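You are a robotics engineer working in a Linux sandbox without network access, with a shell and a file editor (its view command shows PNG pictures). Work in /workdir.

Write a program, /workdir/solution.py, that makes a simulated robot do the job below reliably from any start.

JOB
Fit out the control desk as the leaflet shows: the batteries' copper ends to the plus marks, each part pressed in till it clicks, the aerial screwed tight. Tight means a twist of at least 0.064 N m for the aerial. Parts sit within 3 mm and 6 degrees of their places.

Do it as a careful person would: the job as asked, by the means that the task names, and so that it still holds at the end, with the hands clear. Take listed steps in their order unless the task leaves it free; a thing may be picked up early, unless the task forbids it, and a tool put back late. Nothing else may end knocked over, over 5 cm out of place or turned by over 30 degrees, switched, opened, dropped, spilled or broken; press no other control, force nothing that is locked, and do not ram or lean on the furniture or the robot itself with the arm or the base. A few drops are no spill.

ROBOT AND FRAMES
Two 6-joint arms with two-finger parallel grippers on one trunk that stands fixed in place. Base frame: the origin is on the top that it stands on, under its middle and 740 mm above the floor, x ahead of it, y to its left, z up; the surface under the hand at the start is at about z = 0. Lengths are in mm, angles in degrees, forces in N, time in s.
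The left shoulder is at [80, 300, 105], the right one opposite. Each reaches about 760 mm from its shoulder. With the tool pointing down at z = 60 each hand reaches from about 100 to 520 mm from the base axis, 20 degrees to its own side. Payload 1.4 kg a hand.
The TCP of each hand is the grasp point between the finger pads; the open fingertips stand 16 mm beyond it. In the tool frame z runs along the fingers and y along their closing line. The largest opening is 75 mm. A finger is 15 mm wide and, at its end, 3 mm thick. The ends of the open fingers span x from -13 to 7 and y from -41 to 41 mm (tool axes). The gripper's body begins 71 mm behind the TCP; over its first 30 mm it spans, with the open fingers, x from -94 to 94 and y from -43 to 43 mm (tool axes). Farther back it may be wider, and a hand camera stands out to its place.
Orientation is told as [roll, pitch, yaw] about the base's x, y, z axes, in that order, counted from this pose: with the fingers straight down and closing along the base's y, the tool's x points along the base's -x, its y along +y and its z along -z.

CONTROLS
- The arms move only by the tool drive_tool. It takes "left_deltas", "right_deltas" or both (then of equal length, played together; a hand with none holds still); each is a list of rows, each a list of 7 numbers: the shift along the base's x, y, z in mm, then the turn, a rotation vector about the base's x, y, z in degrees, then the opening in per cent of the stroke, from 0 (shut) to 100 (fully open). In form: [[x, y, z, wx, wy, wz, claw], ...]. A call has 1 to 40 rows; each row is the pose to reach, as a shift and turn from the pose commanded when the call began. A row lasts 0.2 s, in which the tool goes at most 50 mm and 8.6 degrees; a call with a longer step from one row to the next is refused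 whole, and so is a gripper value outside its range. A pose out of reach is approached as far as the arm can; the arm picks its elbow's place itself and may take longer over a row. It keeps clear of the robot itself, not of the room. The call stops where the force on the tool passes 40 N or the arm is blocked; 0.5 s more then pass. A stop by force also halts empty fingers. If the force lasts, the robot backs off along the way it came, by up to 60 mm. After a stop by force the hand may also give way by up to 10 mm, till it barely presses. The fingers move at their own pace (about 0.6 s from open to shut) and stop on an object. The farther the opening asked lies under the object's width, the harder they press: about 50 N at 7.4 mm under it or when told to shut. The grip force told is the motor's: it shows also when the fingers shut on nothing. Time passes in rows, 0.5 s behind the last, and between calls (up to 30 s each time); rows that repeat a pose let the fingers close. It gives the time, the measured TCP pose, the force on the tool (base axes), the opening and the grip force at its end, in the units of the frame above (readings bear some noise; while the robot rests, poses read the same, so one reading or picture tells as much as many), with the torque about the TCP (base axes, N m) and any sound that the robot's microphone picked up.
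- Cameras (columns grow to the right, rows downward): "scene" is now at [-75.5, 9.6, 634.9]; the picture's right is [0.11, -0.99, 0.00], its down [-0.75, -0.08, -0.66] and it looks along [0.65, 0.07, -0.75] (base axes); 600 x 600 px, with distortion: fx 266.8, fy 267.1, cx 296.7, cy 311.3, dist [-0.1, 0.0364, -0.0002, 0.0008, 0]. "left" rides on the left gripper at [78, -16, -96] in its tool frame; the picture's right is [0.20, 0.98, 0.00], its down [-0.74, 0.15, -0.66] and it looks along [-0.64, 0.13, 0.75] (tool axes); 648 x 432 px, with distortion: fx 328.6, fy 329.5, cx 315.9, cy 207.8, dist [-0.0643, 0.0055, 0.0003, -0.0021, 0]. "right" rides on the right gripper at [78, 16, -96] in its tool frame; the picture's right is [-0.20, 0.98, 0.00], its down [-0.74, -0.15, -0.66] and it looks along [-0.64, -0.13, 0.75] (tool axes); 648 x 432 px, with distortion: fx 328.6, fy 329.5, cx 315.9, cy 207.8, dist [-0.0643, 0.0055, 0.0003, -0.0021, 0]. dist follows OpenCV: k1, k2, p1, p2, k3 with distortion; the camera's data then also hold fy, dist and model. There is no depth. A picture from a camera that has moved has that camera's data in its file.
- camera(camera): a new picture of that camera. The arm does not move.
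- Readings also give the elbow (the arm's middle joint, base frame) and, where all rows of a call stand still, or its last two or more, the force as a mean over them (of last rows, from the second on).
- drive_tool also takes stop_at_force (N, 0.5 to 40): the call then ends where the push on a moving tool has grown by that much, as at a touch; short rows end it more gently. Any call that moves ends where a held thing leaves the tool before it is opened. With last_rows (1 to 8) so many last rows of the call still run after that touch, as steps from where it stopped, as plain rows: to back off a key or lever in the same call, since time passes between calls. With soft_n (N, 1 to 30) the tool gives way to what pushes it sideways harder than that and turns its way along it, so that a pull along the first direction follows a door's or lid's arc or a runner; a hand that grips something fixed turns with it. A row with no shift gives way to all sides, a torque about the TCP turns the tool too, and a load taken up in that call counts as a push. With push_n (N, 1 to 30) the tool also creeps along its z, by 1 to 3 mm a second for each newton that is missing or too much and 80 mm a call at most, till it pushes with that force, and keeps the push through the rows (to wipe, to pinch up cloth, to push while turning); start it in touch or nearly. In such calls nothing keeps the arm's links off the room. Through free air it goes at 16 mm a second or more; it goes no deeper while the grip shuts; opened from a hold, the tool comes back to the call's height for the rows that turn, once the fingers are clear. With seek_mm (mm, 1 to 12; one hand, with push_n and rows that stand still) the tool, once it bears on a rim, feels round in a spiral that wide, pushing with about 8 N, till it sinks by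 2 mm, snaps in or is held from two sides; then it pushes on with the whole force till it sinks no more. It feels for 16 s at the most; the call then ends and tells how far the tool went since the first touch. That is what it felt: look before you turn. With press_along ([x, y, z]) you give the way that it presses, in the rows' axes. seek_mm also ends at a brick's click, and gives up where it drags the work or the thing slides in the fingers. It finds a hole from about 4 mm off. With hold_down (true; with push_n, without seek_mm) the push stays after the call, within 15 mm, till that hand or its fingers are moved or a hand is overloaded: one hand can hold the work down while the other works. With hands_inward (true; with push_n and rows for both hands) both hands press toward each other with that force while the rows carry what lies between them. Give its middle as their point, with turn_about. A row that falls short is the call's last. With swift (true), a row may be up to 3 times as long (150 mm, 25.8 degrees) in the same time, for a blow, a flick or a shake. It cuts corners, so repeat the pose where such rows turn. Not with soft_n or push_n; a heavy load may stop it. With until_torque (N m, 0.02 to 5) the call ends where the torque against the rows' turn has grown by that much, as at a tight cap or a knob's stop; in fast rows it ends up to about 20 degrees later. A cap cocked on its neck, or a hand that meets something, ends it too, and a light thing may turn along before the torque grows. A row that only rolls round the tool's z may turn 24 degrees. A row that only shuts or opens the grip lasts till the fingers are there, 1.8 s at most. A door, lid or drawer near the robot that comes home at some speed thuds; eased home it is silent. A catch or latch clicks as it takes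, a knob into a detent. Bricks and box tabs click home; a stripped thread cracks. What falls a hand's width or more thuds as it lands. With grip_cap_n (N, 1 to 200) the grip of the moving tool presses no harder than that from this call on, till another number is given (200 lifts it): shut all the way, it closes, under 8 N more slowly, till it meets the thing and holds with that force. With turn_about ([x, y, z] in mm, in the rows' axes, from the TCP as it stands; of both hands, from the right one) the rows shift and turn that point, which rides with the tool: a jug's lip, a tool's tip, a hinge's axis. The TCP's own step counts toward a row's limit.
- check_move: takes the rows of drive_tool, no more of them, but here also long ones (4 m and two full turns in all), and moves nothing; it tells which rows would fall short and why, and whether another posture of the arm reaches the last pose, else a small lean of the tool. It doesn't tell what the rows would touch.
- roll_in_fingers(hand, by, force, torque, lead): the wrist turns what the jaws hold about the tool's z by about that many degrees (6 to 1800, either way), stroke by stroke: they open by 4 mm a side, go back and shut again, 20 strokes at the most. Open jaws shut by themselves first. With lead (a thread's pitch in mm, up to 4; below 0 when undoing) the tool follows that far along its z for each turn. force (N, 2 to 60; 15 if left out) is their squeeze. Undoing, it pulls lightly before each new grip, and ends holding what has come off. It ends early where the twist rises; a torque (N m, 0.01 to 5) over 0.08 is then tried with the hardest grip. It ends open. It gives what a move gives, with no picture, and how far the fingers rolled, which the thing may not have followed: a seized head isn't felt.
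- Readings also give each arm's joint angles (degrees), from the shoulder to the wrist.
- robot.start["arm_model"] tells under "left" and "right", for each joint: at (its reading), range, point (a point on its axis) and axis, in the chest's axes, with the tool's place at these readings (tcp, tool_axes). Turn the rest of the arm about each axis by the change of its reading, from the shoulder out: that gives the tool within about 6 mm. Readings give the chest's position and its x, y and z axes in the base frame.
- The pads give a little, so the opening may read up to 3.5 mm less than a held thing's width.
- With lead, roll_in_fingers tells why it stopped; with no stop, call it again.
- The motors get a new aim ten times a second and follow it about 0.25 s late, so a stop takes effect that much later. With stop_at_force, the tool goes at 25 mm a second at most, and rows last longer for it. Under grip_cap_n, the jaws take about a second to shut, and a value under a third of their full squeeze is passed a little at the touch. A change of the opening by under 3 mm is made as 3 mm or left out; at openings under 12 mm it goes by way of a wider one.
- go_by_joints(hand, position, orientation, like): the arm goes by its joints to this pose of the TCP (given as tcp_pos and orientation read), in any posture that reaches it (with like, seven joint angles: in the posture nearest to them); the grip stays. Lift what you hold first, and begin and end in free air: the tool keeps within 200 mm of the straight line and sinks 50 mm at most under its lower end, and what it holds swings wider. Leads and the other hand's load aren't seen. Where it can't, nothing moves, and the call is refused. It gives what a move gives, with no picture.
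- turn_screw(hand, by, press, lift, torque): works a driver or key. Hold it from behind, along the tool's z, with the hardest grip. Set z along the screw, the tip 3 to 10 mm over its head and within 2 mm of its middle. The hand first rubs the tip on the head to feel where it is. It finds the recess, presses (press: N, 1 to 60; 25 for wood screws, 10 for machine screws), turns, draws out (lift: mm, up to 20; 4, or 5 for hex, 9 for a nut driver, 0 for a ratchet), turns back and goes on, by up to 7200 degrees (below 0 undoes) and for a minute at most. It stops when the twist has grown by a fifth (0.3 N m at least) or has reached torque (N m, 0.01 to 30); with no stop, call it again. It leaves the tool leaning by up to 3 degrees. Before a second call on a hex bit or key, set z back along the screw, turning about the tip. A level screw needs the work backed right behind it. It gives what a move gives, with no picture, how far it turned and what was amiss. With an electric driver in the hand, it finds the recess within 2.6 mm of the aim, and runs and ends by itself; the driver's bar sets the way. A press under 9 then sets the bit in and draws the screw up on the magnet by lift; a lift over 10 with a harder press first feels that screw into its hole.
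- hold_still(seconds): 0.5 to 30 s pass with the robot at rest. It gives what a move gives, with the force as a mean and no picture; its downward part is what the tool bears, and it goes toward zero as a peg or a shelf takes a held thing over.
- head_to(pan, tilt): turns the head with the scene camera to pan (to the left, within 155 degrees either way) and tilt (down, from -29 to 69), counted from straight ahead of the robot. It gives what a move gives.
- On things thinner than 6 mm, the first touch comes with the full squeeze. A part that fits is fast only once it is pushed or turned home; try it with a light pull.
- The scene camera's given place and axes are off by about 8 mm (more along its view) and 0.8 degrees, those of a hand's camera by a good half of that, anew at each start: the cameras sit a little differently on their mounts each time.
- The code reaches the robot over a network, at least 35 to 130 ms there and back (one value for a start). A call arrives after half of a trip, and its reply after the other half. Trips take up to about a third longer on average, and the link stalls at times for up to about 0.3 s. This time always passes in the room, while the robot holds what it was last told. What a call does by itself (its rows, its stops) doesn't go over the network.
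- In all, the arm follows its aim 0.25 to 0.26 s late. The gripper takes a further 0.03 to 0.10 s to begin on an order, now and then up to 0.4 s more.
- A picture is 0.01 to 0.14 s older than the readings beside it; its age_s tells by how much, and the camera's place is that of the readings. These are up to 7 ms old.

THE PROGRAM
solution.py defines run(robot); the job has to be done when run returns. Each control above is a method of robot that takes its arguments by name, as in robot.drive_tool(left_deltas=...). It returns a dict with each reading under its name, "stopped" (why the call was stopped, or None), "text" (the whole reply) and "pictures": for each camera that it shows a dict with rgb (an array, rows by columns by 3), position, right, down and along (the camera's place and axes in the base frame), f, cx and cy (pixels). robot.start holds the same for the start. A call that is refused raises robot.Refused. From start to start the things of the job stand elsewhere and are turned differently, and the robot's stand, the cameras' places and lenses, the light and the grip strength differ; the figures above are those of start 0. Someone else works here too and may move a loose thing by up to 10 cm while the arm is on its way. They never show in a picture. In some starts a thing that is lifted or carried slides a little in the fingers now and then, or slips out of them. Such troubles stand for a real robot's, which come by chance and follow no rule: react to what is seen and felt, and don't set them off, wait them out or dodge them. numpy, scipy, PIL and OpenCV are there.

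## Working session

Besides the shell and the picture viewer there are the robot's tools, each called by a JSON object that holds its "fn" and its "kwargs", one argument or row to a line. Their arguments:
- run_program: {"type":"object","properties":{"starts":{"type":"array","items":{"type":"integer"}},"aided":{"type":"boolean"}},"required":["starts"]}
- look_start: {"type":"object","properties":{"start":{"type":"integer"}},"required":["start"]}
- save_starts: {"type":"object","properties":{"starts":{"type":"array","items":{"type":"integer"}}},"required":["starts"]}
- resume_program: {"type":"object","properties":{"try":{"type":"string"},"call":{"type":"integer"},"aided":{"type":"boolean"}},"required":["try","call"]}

Start 0 reads:
time: 0.0
left_tcp_pos: [399.7, 296.3, 109.0]
left_orientation: [-0.3, 0.7, 0.0]
left_wrist_force: [0.2, 0.2, 0.1]
left_moment: [0.02, -0.01, 0.01]
left_gripper_width: 74.9
left_grip_force: 0.0
left_joint angles: [0.4, 25.6, 0.0, 76.8, 78.2, 89.7, 0.4]
left_elbow: [194.1, 298.9, 342.9]
right_tcp_pos: [398.8, -296.1, 117.9]
right_orientation: [0.4, 1.7, 0.0]
right_wrist_force: [-0.8, -0.5, -0.4]
right_moment: [0.02, -0.01, -0.01]
right_gripper_width: 74.9
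right_grip_force: 0.1
right_joint angles: [0.4, 26.6, 0.0, 73.6, 81.5, 89.6, 0.4]
right_elbow: [198.0, -299.2, 341.0]
chest position: [0.1, -0.1, 104.8]
chest axes: [[1.0, 0.0, 0.0], [0.0, 1.0, 0.0], [0.0, 0.0, 1.0]]
head pan, tilt: [6.5, 48.8]
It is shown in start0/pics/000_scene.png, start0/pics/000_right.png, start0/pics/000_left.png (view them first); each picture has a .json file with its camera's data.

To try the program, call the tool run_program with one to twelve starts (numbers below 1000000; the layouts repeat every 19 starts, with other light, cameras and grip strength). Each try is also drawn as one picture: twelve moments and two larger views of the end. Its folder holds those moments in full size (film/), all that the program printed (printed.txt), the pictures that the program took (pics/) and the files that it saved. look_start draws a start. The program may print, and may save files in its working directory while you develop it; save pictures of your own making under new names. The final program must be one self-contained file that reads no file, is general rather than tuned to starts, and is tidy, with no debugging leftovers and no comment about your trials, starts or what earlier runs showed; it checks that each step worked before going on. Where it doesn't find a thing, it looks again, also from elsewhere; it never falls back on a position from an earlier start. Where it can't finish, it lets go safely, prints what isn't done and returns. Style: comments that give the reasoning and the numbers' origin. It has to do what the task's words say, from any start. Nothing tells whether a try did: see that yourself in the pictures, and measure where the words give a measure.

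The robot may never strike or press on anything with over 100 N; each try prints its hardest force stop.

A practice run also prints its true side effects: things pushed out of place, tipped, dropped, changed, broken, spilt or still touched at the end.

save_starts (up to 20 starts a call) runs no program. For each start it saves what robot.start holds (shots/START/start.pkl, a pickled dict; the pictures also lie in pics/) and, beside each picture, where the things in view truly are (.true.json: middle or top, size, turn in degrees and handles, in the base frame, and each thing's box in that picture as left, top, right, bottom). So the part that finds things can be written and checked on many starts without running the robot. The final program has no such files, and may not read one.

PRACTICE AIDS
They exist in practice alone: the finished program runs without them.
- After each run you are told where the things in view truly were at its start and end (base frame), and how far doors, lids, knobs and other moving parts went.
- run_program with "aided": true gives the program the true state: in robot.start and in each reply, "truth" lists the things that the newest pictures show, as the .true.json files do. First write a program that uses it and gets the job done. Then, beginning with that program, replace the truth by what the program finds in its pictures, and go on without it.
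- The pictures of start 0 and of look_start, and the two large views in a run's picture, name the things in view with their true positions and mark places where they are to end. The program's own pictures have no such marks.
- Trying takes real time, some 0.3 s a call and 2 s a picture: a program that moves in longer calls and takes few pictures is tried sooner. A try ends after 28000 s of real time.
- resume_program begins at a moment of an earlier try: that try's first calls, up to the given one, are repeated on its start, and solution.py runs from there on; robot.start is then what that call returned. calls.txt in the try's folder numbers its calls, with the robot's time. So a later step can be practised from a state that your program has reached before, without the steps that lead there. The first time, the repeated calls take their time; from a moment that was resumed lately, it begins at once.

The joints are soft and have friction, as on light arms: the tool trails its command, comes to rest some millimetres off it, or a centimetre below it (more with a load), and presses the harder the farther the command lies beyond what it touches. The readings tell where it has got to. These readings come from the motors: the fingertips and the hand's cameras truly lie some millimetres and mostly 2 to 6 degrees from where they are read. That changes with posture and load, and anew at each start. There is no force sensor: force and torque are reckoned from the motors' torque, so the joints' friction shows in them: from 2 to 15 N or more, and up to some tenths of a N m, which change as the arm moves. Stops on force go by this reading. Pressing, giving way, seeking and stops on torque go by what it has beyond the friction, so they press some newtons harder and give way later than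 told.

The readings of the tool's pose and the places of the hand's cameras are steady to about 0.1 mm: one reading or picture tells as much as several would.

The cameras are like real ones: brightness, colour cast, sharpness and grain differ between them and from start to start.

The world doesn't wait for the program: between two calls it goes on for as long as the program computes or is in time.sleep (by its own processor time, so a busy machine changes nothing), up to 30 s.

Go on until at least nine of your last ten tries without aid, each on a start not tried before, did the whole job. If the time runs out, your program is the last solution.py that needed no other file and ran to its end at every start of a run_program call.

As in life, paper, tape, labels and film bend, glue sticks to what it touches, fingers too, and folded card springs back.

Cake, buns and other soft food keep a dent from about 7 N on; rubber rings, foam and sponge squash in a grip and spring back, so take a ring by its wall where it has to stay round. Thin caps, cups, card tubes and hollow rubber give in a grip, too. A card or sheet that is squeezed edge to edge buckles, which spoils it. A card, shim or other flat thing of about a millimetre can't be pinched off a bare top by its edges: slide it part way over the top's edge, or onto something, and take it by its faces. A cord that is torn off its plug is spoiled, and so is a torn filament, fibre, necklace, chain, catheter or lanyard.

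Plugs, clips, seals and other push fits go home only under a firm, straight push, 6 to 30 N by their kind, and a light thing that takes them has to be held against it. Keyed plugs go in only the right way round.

```bash
cd /workdir; ls -laR . | head -50; cat start0/pics/*.json
```

```text
.:
total 16
drwxr-xr-x  4 agent agent 4096 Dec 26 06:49 .
drwxr-xr-x 22 root  root  4096 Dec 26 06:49 ..
drwxr-xr-x  2 agent agent 4096 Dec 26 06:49 pics
drwxr-xr-x  3 agent agent 4096 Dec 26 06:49 start0

./pics:
total 8
drwxr-xr-x 2 agent agent 4096 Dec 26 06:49 .
drwxr-xr-x 4 agent agent 4096 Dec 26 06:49 ..

./start0:
total 12
drwxr-xr-x 3 agent agent 4096 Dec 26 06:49 .
drwxr-xr-x 4 agent agent 4096 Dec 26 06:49 ..
drwxr-xr-x 2 agent agent 4096 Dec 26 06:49 pics

./start0/pics:
total 1080
drwxr-xr-x 2 agent agent   4096 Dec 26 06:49 .
drwxr-xr-x 3 agent agent   4096 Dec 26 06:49 ..
-rw-r--r-- 1 agent agent    274 Jan  1  1970 000_left.json
-rw-r--r-- 1 agent agent 301995 Jan  1  1970 000_left.png
-rw-r--r-- 1 agent agent    275 Jan  1  1970 000_right.json
-rw-r--r-- 1 agent agent 303734 Jan  1  1970 000_right.png
-rw-r--r-- 1 agent agent    268 Jan  1  1970 000_scene.json
-rw-r--r-- 1 agent agent 471244 Jan  1  1970 000_scene.png
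{"position": [322.9, 280.7, 206.7], "right": [-0.2015, 0.9794, -0.0037], "down": [0.7467, 0.156, 0.6467], "along": [0.6339, 0.1275, -0.7628], "f": 328.6, "cx": 315.9, "cy": 207.8, "fy": 329.5, "dist": [-0.0643, 0.0055, 0.0003, -0.0021, 0], "model": "radial", "age_s": 0.055}{"position": [323.5, -280.1, 216.9], "right": [0.204, 0.979, -0.0012], "down": [0.7578, -0.1571, 0.6333], "along": [0.6197, -0.1301, -0.7739], "f": 328.6, "cx": 315.9, "cy": 207.8, "fy": 329.5, "dist": [-0.0643, 0.0055, 0.0003, -0.0021, 0], "model": "radial", "age_s": 0.036}{"position": [-75.5, 9.6, 634.9], "right": [0.1125, -0.9937, 0.0], "down": [-0.7474, -0.0846, -0.659], "along": [0.6548, 0.0741, -0.7522], "f": 266.8, "cx": 296.7, "cy": 311.3, "fy": 267.1, "dist": [-0.1, 0.0364, -0.0002, 0.0008, 0], "model": "radial", "age_s": 0.041}
```

View /workdir/start0/pics/000_scene.png

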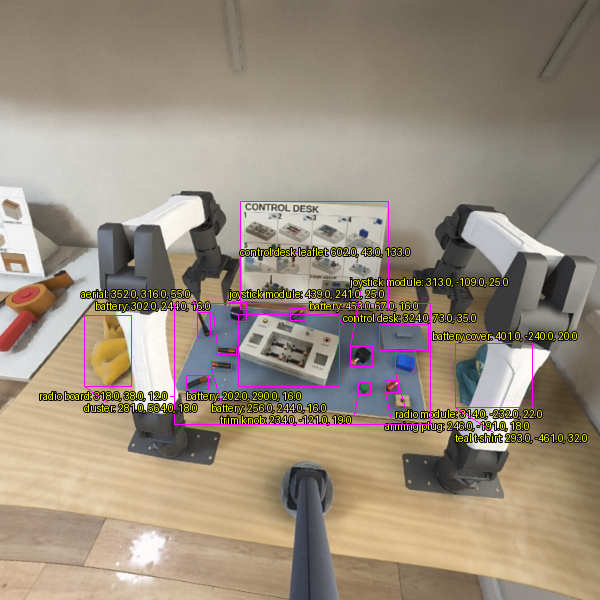

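View /workdir/start0/pics/000_right.png

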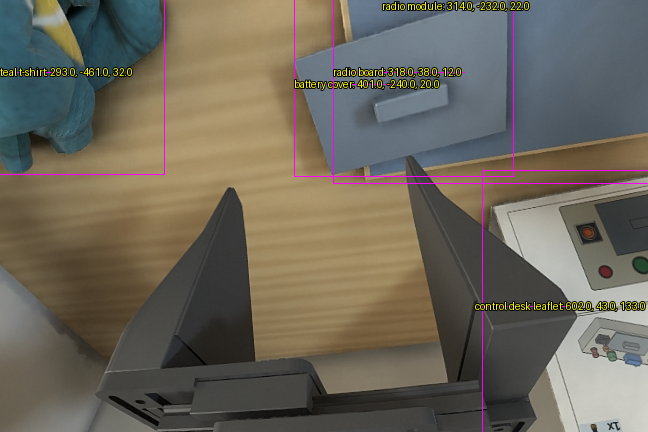

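View /workdir/start0/pics/000_left.png

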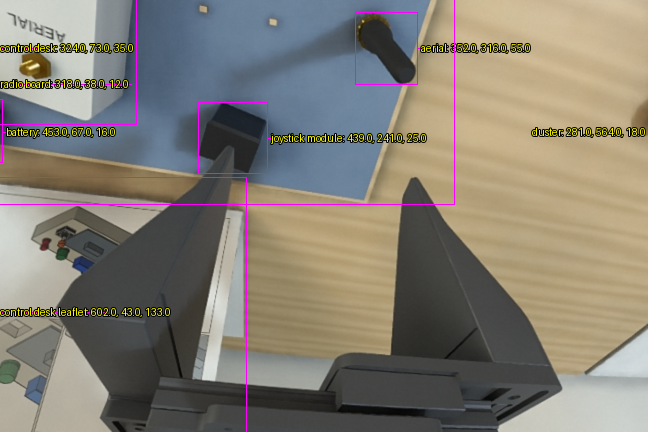

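{"fn": "save_starts", "kwargs": {
  "starts": [0,1,2,3,4,5,6,7,8,9,10,11,12,13,14,15,16,17,18]
}}

```text
shots/0: start.pkl, pics/000_scene.true.json, pics/000_right.true.json, pics/000_left.true.json
shots/1: start.pkl, pics/000_scene.true.json, pics/000_right.true.json, pics/000_left.true.json
shots/2: start.pkl, pics/000_scene.true.json, pics/000_right.true.json, pics/000_left.true.json
shots/3: start.pkl, pics/000_scene.true.json, pics/000_right.true.json, pics/000_left.true.json
shots/4: start.pkl, pics/000_scene.true.json, pics/000_right.true.json, pics/000_left.true.json
shots/5: start.pkl, pics/000_scene.true.json, pics/000_right.true.json, pics/000_left.true.json
shots/6: start.pkl, pics/000_scene.true.json, pics/000_right.true.json, pics/000_left.true.json
shots/7: start.pkl, pics/000_scene.true.json, pics/000_right.true.json, pics/000_left.true.json
shots/8: start.pkl, pics/000_scene.true.json, pics/000_right.true.json, pics/000_left.true.json
shots/9: start.pkl, pics/000_scene.true.json, pics/000_right.true.json, pics/000_left.true.json
shots/10: start.pkl, pics/000_scene.true.json, pics/000_right.true.json, pics/000_left.true.json
shots/11: start.pkl, pics/000_scene.true.json, pics/000_right.true.json, pics/000_left.true.json
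shots/12: start.pkl, pics/000_scene.true.json, pics/000_right.true.json, pics/000_left.true.json
shots/13: start.pkl, pics/000_scene.true.json, pics/000_right.true.json, pics/000_left.true.json
shots/14: start.pkl, pics/000_scene.true.json, pics/000_right.true.json, pics/000_left.true.json
shots/15: start.pkl, pics/000_scene.true.json, pics/000_right.true.json, pics/000_left.true.json
shots/16: start.pkl, pics/000_scene.true.json, pics/000_right.true.json, pics/000_left.true.json
shots/17: start.pkl, pics/000_scene.true.json, pics/000_right.true.json, pics/000_left.true.json
shots/18: start.pkl, pics/000_scene.true.json, pics/000_right.true.json, pics/000_left.true.json
```

```bash
cd /workdir; nproc; free -g; python3 -c "import sys,numpy,scipy,cv2,PIL;print(sys.version,numpy.__version__,scipy.__version__,cv2.__version__,PIL.__version__)"; pip list 2>/dev/null | head -50
```

```text
2
               total        used        free      shared  buff/cache   available
Mem:               3           0           3           0           0           3
Swap:              0           0           0
3.13.15 (main, Aug  5 2026, 12:25:43) [GCC 15.3.0] 2.3.5 1.16.1 4.12.0 12.3.0
```

```bash
cd /workdir; ls shots/0 shots/0/pics; python3 -c "
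import json,pickle
print(json.dumps(json.load(open('shots/0/pics/000_scene.true.json')),indent=None))
s=pickle.load(open('shots/0/start.pkl','rb'))
for k,v in s.items():
    if k=='pictures':
        for c,p in v.items(): print(c,{a:(b if a!='rgb' else b.shape) for a,b in p.items()})
    else: print(k,':',v)
"
```

```text
shots/0:
pics
start.pkl

shots/0/pics:
000_left.json
000_left.png
000_left.true.json
000_right.json
000_right.png
000_right.true.json
000_scene.json
000_scene.png
000_scene.true.json
{"time_s": 0.0, "things": [{"name": "control desk", "centre": [324.0, 73.0, 35.0], "size": [234.0, 134.0, 52.0], "yaw": -104.0, "tilt": 0, "foot_top_z": [9.0, 61.0], "box": [238, 314, 339, 386]}, {"name": "battery", "centre": [202.0, 290.0, 16.0], "size": [50.0, 14.0, 14.0], "yaw": -54.0, "tilt": 0, "foot_top_z": [9.0, 23.0], "box": [186, 375, 208, 389]}, {"name": "battery", "centre": [256.0, 244.0, 16.0], "size": [50.0, 14.0, 14.0], "yaw": 89.0, "tilt": 8, "foot_top_z": [8.0, 24.0], "box": [211, 361, 231, 369]}, {"name": "battery", "centre": [302.0, 244.0, 16.0], "size": [50.0, 14.0, 14.0], "yaw": -91.0, "tilt": 8, "foot_top_z": [8.0, 24.0], "box": [217, 347, 236, 354]}, {"name": "battery", "centre": [453.0, 67.0, 16.0], "size": [50.0, 14.0, 14.0], "yaw": -37.0, "tilt": 0, "foot_top_z": [9.0, 23.0], "box": [290, 308, 305, 320]}, {"name": "battery cover", "centre": [401.0, -240.0, 20.0], "size": [124.0, 84.0, 22.0], "yaw": 95.0, "tilt": 0, "foot_top_z": [9.0, 31.0], "box": [379, 324, 428, 350]}, {"name": "radio module", "centre": [314.0, -232.0, 22.0], "size": [43.0, 26.0, 34.0], "yaw": 74.0, "tilt": 90, "foot_top_z": [9.0, 35.0], "box": [395, 353, 415, 373]}, {"name": "trim knob", "centre": [234.0, -121.0, 19.0], "size": [26.0, 26.0, 19.0], "yaw": 106.0, "tilt": 0, "foot_top_z":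 [9.0, 28.0], "box": [358, 382, 370, 394]}, {"name": "arming plug", "centre": [246.0, -191.0, 18.0], "size": [18.0, 18.0, 36.0], "yaw": 28.0, "tilt": 90, "foot_top_z": [9.0, 27.0], "box": [385, 380, 398, 392]}, {"name": "joystick module", "centre": [439.0, 241.0, 25.0], "size": [31.0, 31.0, 56.0], "yaw": -14.0, "tilt": 90, "foot_top_z": [9.0, 40.0], "box": [229, 302, 246, 321]}, {"name": "joystick module", "centre": [313.0, -109.0, 25.0], "size": [31.0, 31.0, 56.0], "yaw": 133.0, "tilt": 90, "foot_top_z": [9.0, 40.0], "box": [350, 346, 372, 366]}, {"name": "aerial", "centre": [352.0, 316.0, 55.0], "size": [18.0, 18.0, 92.0], "yaw": -91.0, "tilt": 0, "foot_top_z": [9.0, 101.0], "box": [197, 312, 210, 337]}, {"name": "teal t-shirt", "centre": [293.0, -461.0, 32.0], "corners": [[192.0, -410.0, 4.0], [340.0, -578.0, 8.0], [392.0, -505.0, 2.0], [222.0, -361.0, 4.0]], "top_z": 111.0, "own_corners": [[214.0, -465.0, 1.0], [286.0, -457.0, 1.0], [342.0, -559.0, 1.0], [238.0, -384.0, 1.0]], "lies_open": 0.21, "neck": [377.0, -483.0, 5.0], "box": [455, 343, 532, 407]}, {"name": "radio board", "centre": [318.0, 38.0, 12.0], "size": [620.0, 300.0, 23.0], "yaw": -91.0, "tilt": 0, "foot_top_z": [0.0, 23.0], "box": [174, 303, 430, 424]}, {"name": "duster", "centre": [281.0, 564.0, 18.0], "corners": [[165.0, 523.0, 1.0], [372.0, 529.0, 10.0], [375.0, 616.0, 5.0], [243.0, 650.0, 1.0]], "top_z": 66.0, "own_corners": [[375.0, 616.0, 5.0], [372.0, 529.0, 10.0], [190.0, 557.0, 1.0], [243.0, 650.0, 1.0]], "lies_open": 0.25, "box": [84, 315, 131, 386]}, {"name": "control desk leaflet", "centre": [602.0, 43.0, 133.0], "size": [420.0, 193.0, 265.0], "yaw": -88.0, "tilt": 0, "foot_top_z": [0.0, 265.0], "box": [240, 201, 388, 309]}]}
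stopped : None
text : time: 0.0
left_tcp_pos: [399.7, 296.3, 109.0]
left_orientation: [-0.3, 0.7, 0.0]
left_wrist_force: [0.2, 0.2, 0.1]
left_moment: [0.02, -0.01, 0.01]
left_gripper_width: 74.9
left_grip_force: 0.0
left_joint angles: [0.4, 25.6, 0.0, 76.8, 78.2, 89.7, 0.4]
left_elbow: [194.1, 298.9, 342.9]
right_tcp_pos: [398.8, -296.1, 117.9]
right_orientation: [0.4, 1.7, 0.0]
right_wrist_force: [-0.8, -0.5, -0.4]
right_moment: [0.02, -0.01, -0.01]
right_gripper_width: 74.9
right_grip_force: 0.1
right_joint angles: [0.4, 26.6, 0.0, 73.6, 81.5, 89.6, 0.4]
right_elbow: [198.0, -299.2, 341.0]
chest position: [0.1, -0.1, 104.8]
chest axes: [[1.0, 0.0, 0.0], [0.0, 1.0, 0.0], [0.0, 0.0, 1.0]]
head pan, tilt: [6.5, 48.8]
time : 0.0
left_tcp_pos : [399.7, 296.3, 109.0]
left_orientation : [-0.3, 0.7, 0.0]
left_wrist_force : [0.2, 0.2, 0.1]
left_moment : [0.02, -0.01, 0.01]
left_gripper_width : 74.9
left_grip_force : 0.0
left_joint angles : [0.4, 25.6, 0.0, 76.8, 78.2, 89.7, 0.4]
left_elbow : [194.1, 298.9, 342.9]
right_tcp_pos : [398.8, -296.1, 117.9]
right_orientation : [0.4, 1.7, 0.0]
right_wrist_force : [-0.8, -0.5, -0.4]
right_moment : [0.02, -0.01, -0.01]
right_gripper_width : 74.9
right_grip_force : 0.1
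right_joint angles : [0.4, 26.6, 0.0, 73.6, 81.5, 89.6, 0.4]
right_elbow : [198.0, -299.2, 341.0]
chest position : [0.1, -0.1, 104.8]
chest axes : [[1.0, 0.0, 0.0], [0.0, 1.0, 0.0], [0.0, 0.0, 1.0]]
head pan, tilt : [6.5, 48.8]
scene {'position': array([-75.5,   9.6, 634.9]), 'right': array([ 0.1125, -0.9937,  0.    ]), 'down': array([-0.7474, -0.0846, -0.659 ]), 'along': array([ 0.6548,  0.0741, -0.7522]), 'f': 266.8, 'cx': 296.7, 'cy': 311.3, 'fy': 267.1, 'dist': array([-0.1   ,  0.0364, -0.0002,  0.0008,  0.    ]), 'model': 'radial', 'age_s': 0.041, 'rgb': (600, 600, 3)}
right {'position': array([ 323.5, -280.1,  216.9]), 'right': array([ 0.204 ,  0.979 , -0.0012]), 'down': array([ 0.7578, -0.1571,  0.6333]), 'along': array([ 0.6197, -0.1301, -0.7739]), 'f': 328.6, 'cx': 315.9, 'cy': 207.8, 'fy': 329.5, 'dist': array([-0.0643,  0.0055,  0.0003, -0.0021,  0.    ]), 'model': 'radial', 'age_s': 0.036, 'rgb': (432, 648, 3)}
left {'position': array([322.9, 280.7, 206.7]), 'right': array([-0.2015,  0.9794, -0.0037]), 'down': array([0.7467, 0.156 , 0.6467]), 'along': array([ 0.6339,  0.1275, -0.7628]), 'f': 328.6, 'cx': 315.9, 'cy': 207.8, 'fy': 329.5, 'dist': array([-0.0643,  0.0055,  0.0003, -0.0021,  0.    ]), 'model': 'radial', 'age_s': 0.055, 'rgb': (432, 648, 3)}
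arm_model : {'left': {'at': [0.42, 25.64, 0.0, 76.83, 78.21, 89.69, 0.37], 'range': [[-148.0, 173.0], [-88.0, 118.0], [0.0, 0.0], [2.0, 175.0], [-88.0, 88.0], [2.0, 178.0], [-118.0, 118.0]], 'point': [[60.0, 300.0, -40.9], [80.0, 299.8, 0.0], [80.0, 299.8, 0.0], [194.2, 299.0, 238.0], [446.4, 297.1, 243.7], [485.0, 296.9, 169.2], [445.1, 297.0, 134.4]], 'axis': [[0.0, 0.0, -1.0], [0.0073, 1.0, 0.0], [0.0, 0.0, 0.0], [0.0073, 1.0, 0.0], [0.0073, 1.0, 0.0], [0.9999, -0.0073, -0.0119], [0.0119, 0.0053, 0.9999]], 'slides': [False, False, False, False, False, False, False], 'tcp': [399.6, 296.3, 3.9], 'tool_axes': [[-0.9999, 0.0008, 0.0119], [0.0007, 1.0, -0.0053], [-0.0119, -0.0053, -0.9999]]}, 'right': {'at': [0.41, 26.58, 0.0, 73.58, 81.54, 89.63, 0.41], 'range': [[-148.0, 173.0], [-88.0, 118.0], [0.0, 0.0], [2.0, 175.0], [-88.0, 88.0], [2.0, 178.0], [-118.0, 118.0]], 'point': [[60.0, -300.0, -40.9], [80.0, -299.8, 0.0], [80.0, -299.8, 0.0], [198.1, -299.0, 236.1], [449.8, -297.2, 252.0], [487.1, -297.0, 176.9], [446.6, -297.0, 142.8]], 'axis': [[0.0, 0.0, 1.0], [-0.0071, 1.0, 0.0], [0.0, 0.0, 0.0], [-0.0071, 1.0, 0.0], [-0.0071, 1.0, 0.0], [-0.9995, -0.0071, 0.0296], [-0.0296, 0.0062, -0.9995]], 'slides': [False, False, False, False, False, False, False], 'tcp': [398.8, -296.2, 13.1], 'tool_axes': [[-0.9996, 0.0, 0.0296], [0.0002, 1.0, 0.0062], [-0.0296, 0.0062, -0.9995]]}}
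```

```bash
cd /workdir; mkdir -p v; python3 -c "
import pickle,cv2,numpy as np
s=pickle.load(open('shots/0/start.pkl','rb'))
im=s['pictures']['scene']['rgb'][:,:,::-1]
cv2.imwrite('v/a.png',cv2.resize(im[190:440,160:450],None,fx=4,fy=4,interpolation=cv2.INTER_CUBIC))
ims=[]
for i in range(19):
    s=pickle.load(open(f'shots/{i}/start.pkl','rb'))
    im=s['pictures']['scene']['rgb'][:,:,::-1]
    ims.append(cv2.resize(im[180:450,130:470],None,fx=1.4,fy=1.4,interpolation=cv2.INTER_CUBIC))
ims.append(ims[0]*0)
cv2.imwrite('v/b.png',np.vstack([np.hstack(ims[r*4:r*4+4]) for r in range(5)]))
"
```

```text
(no output)
```

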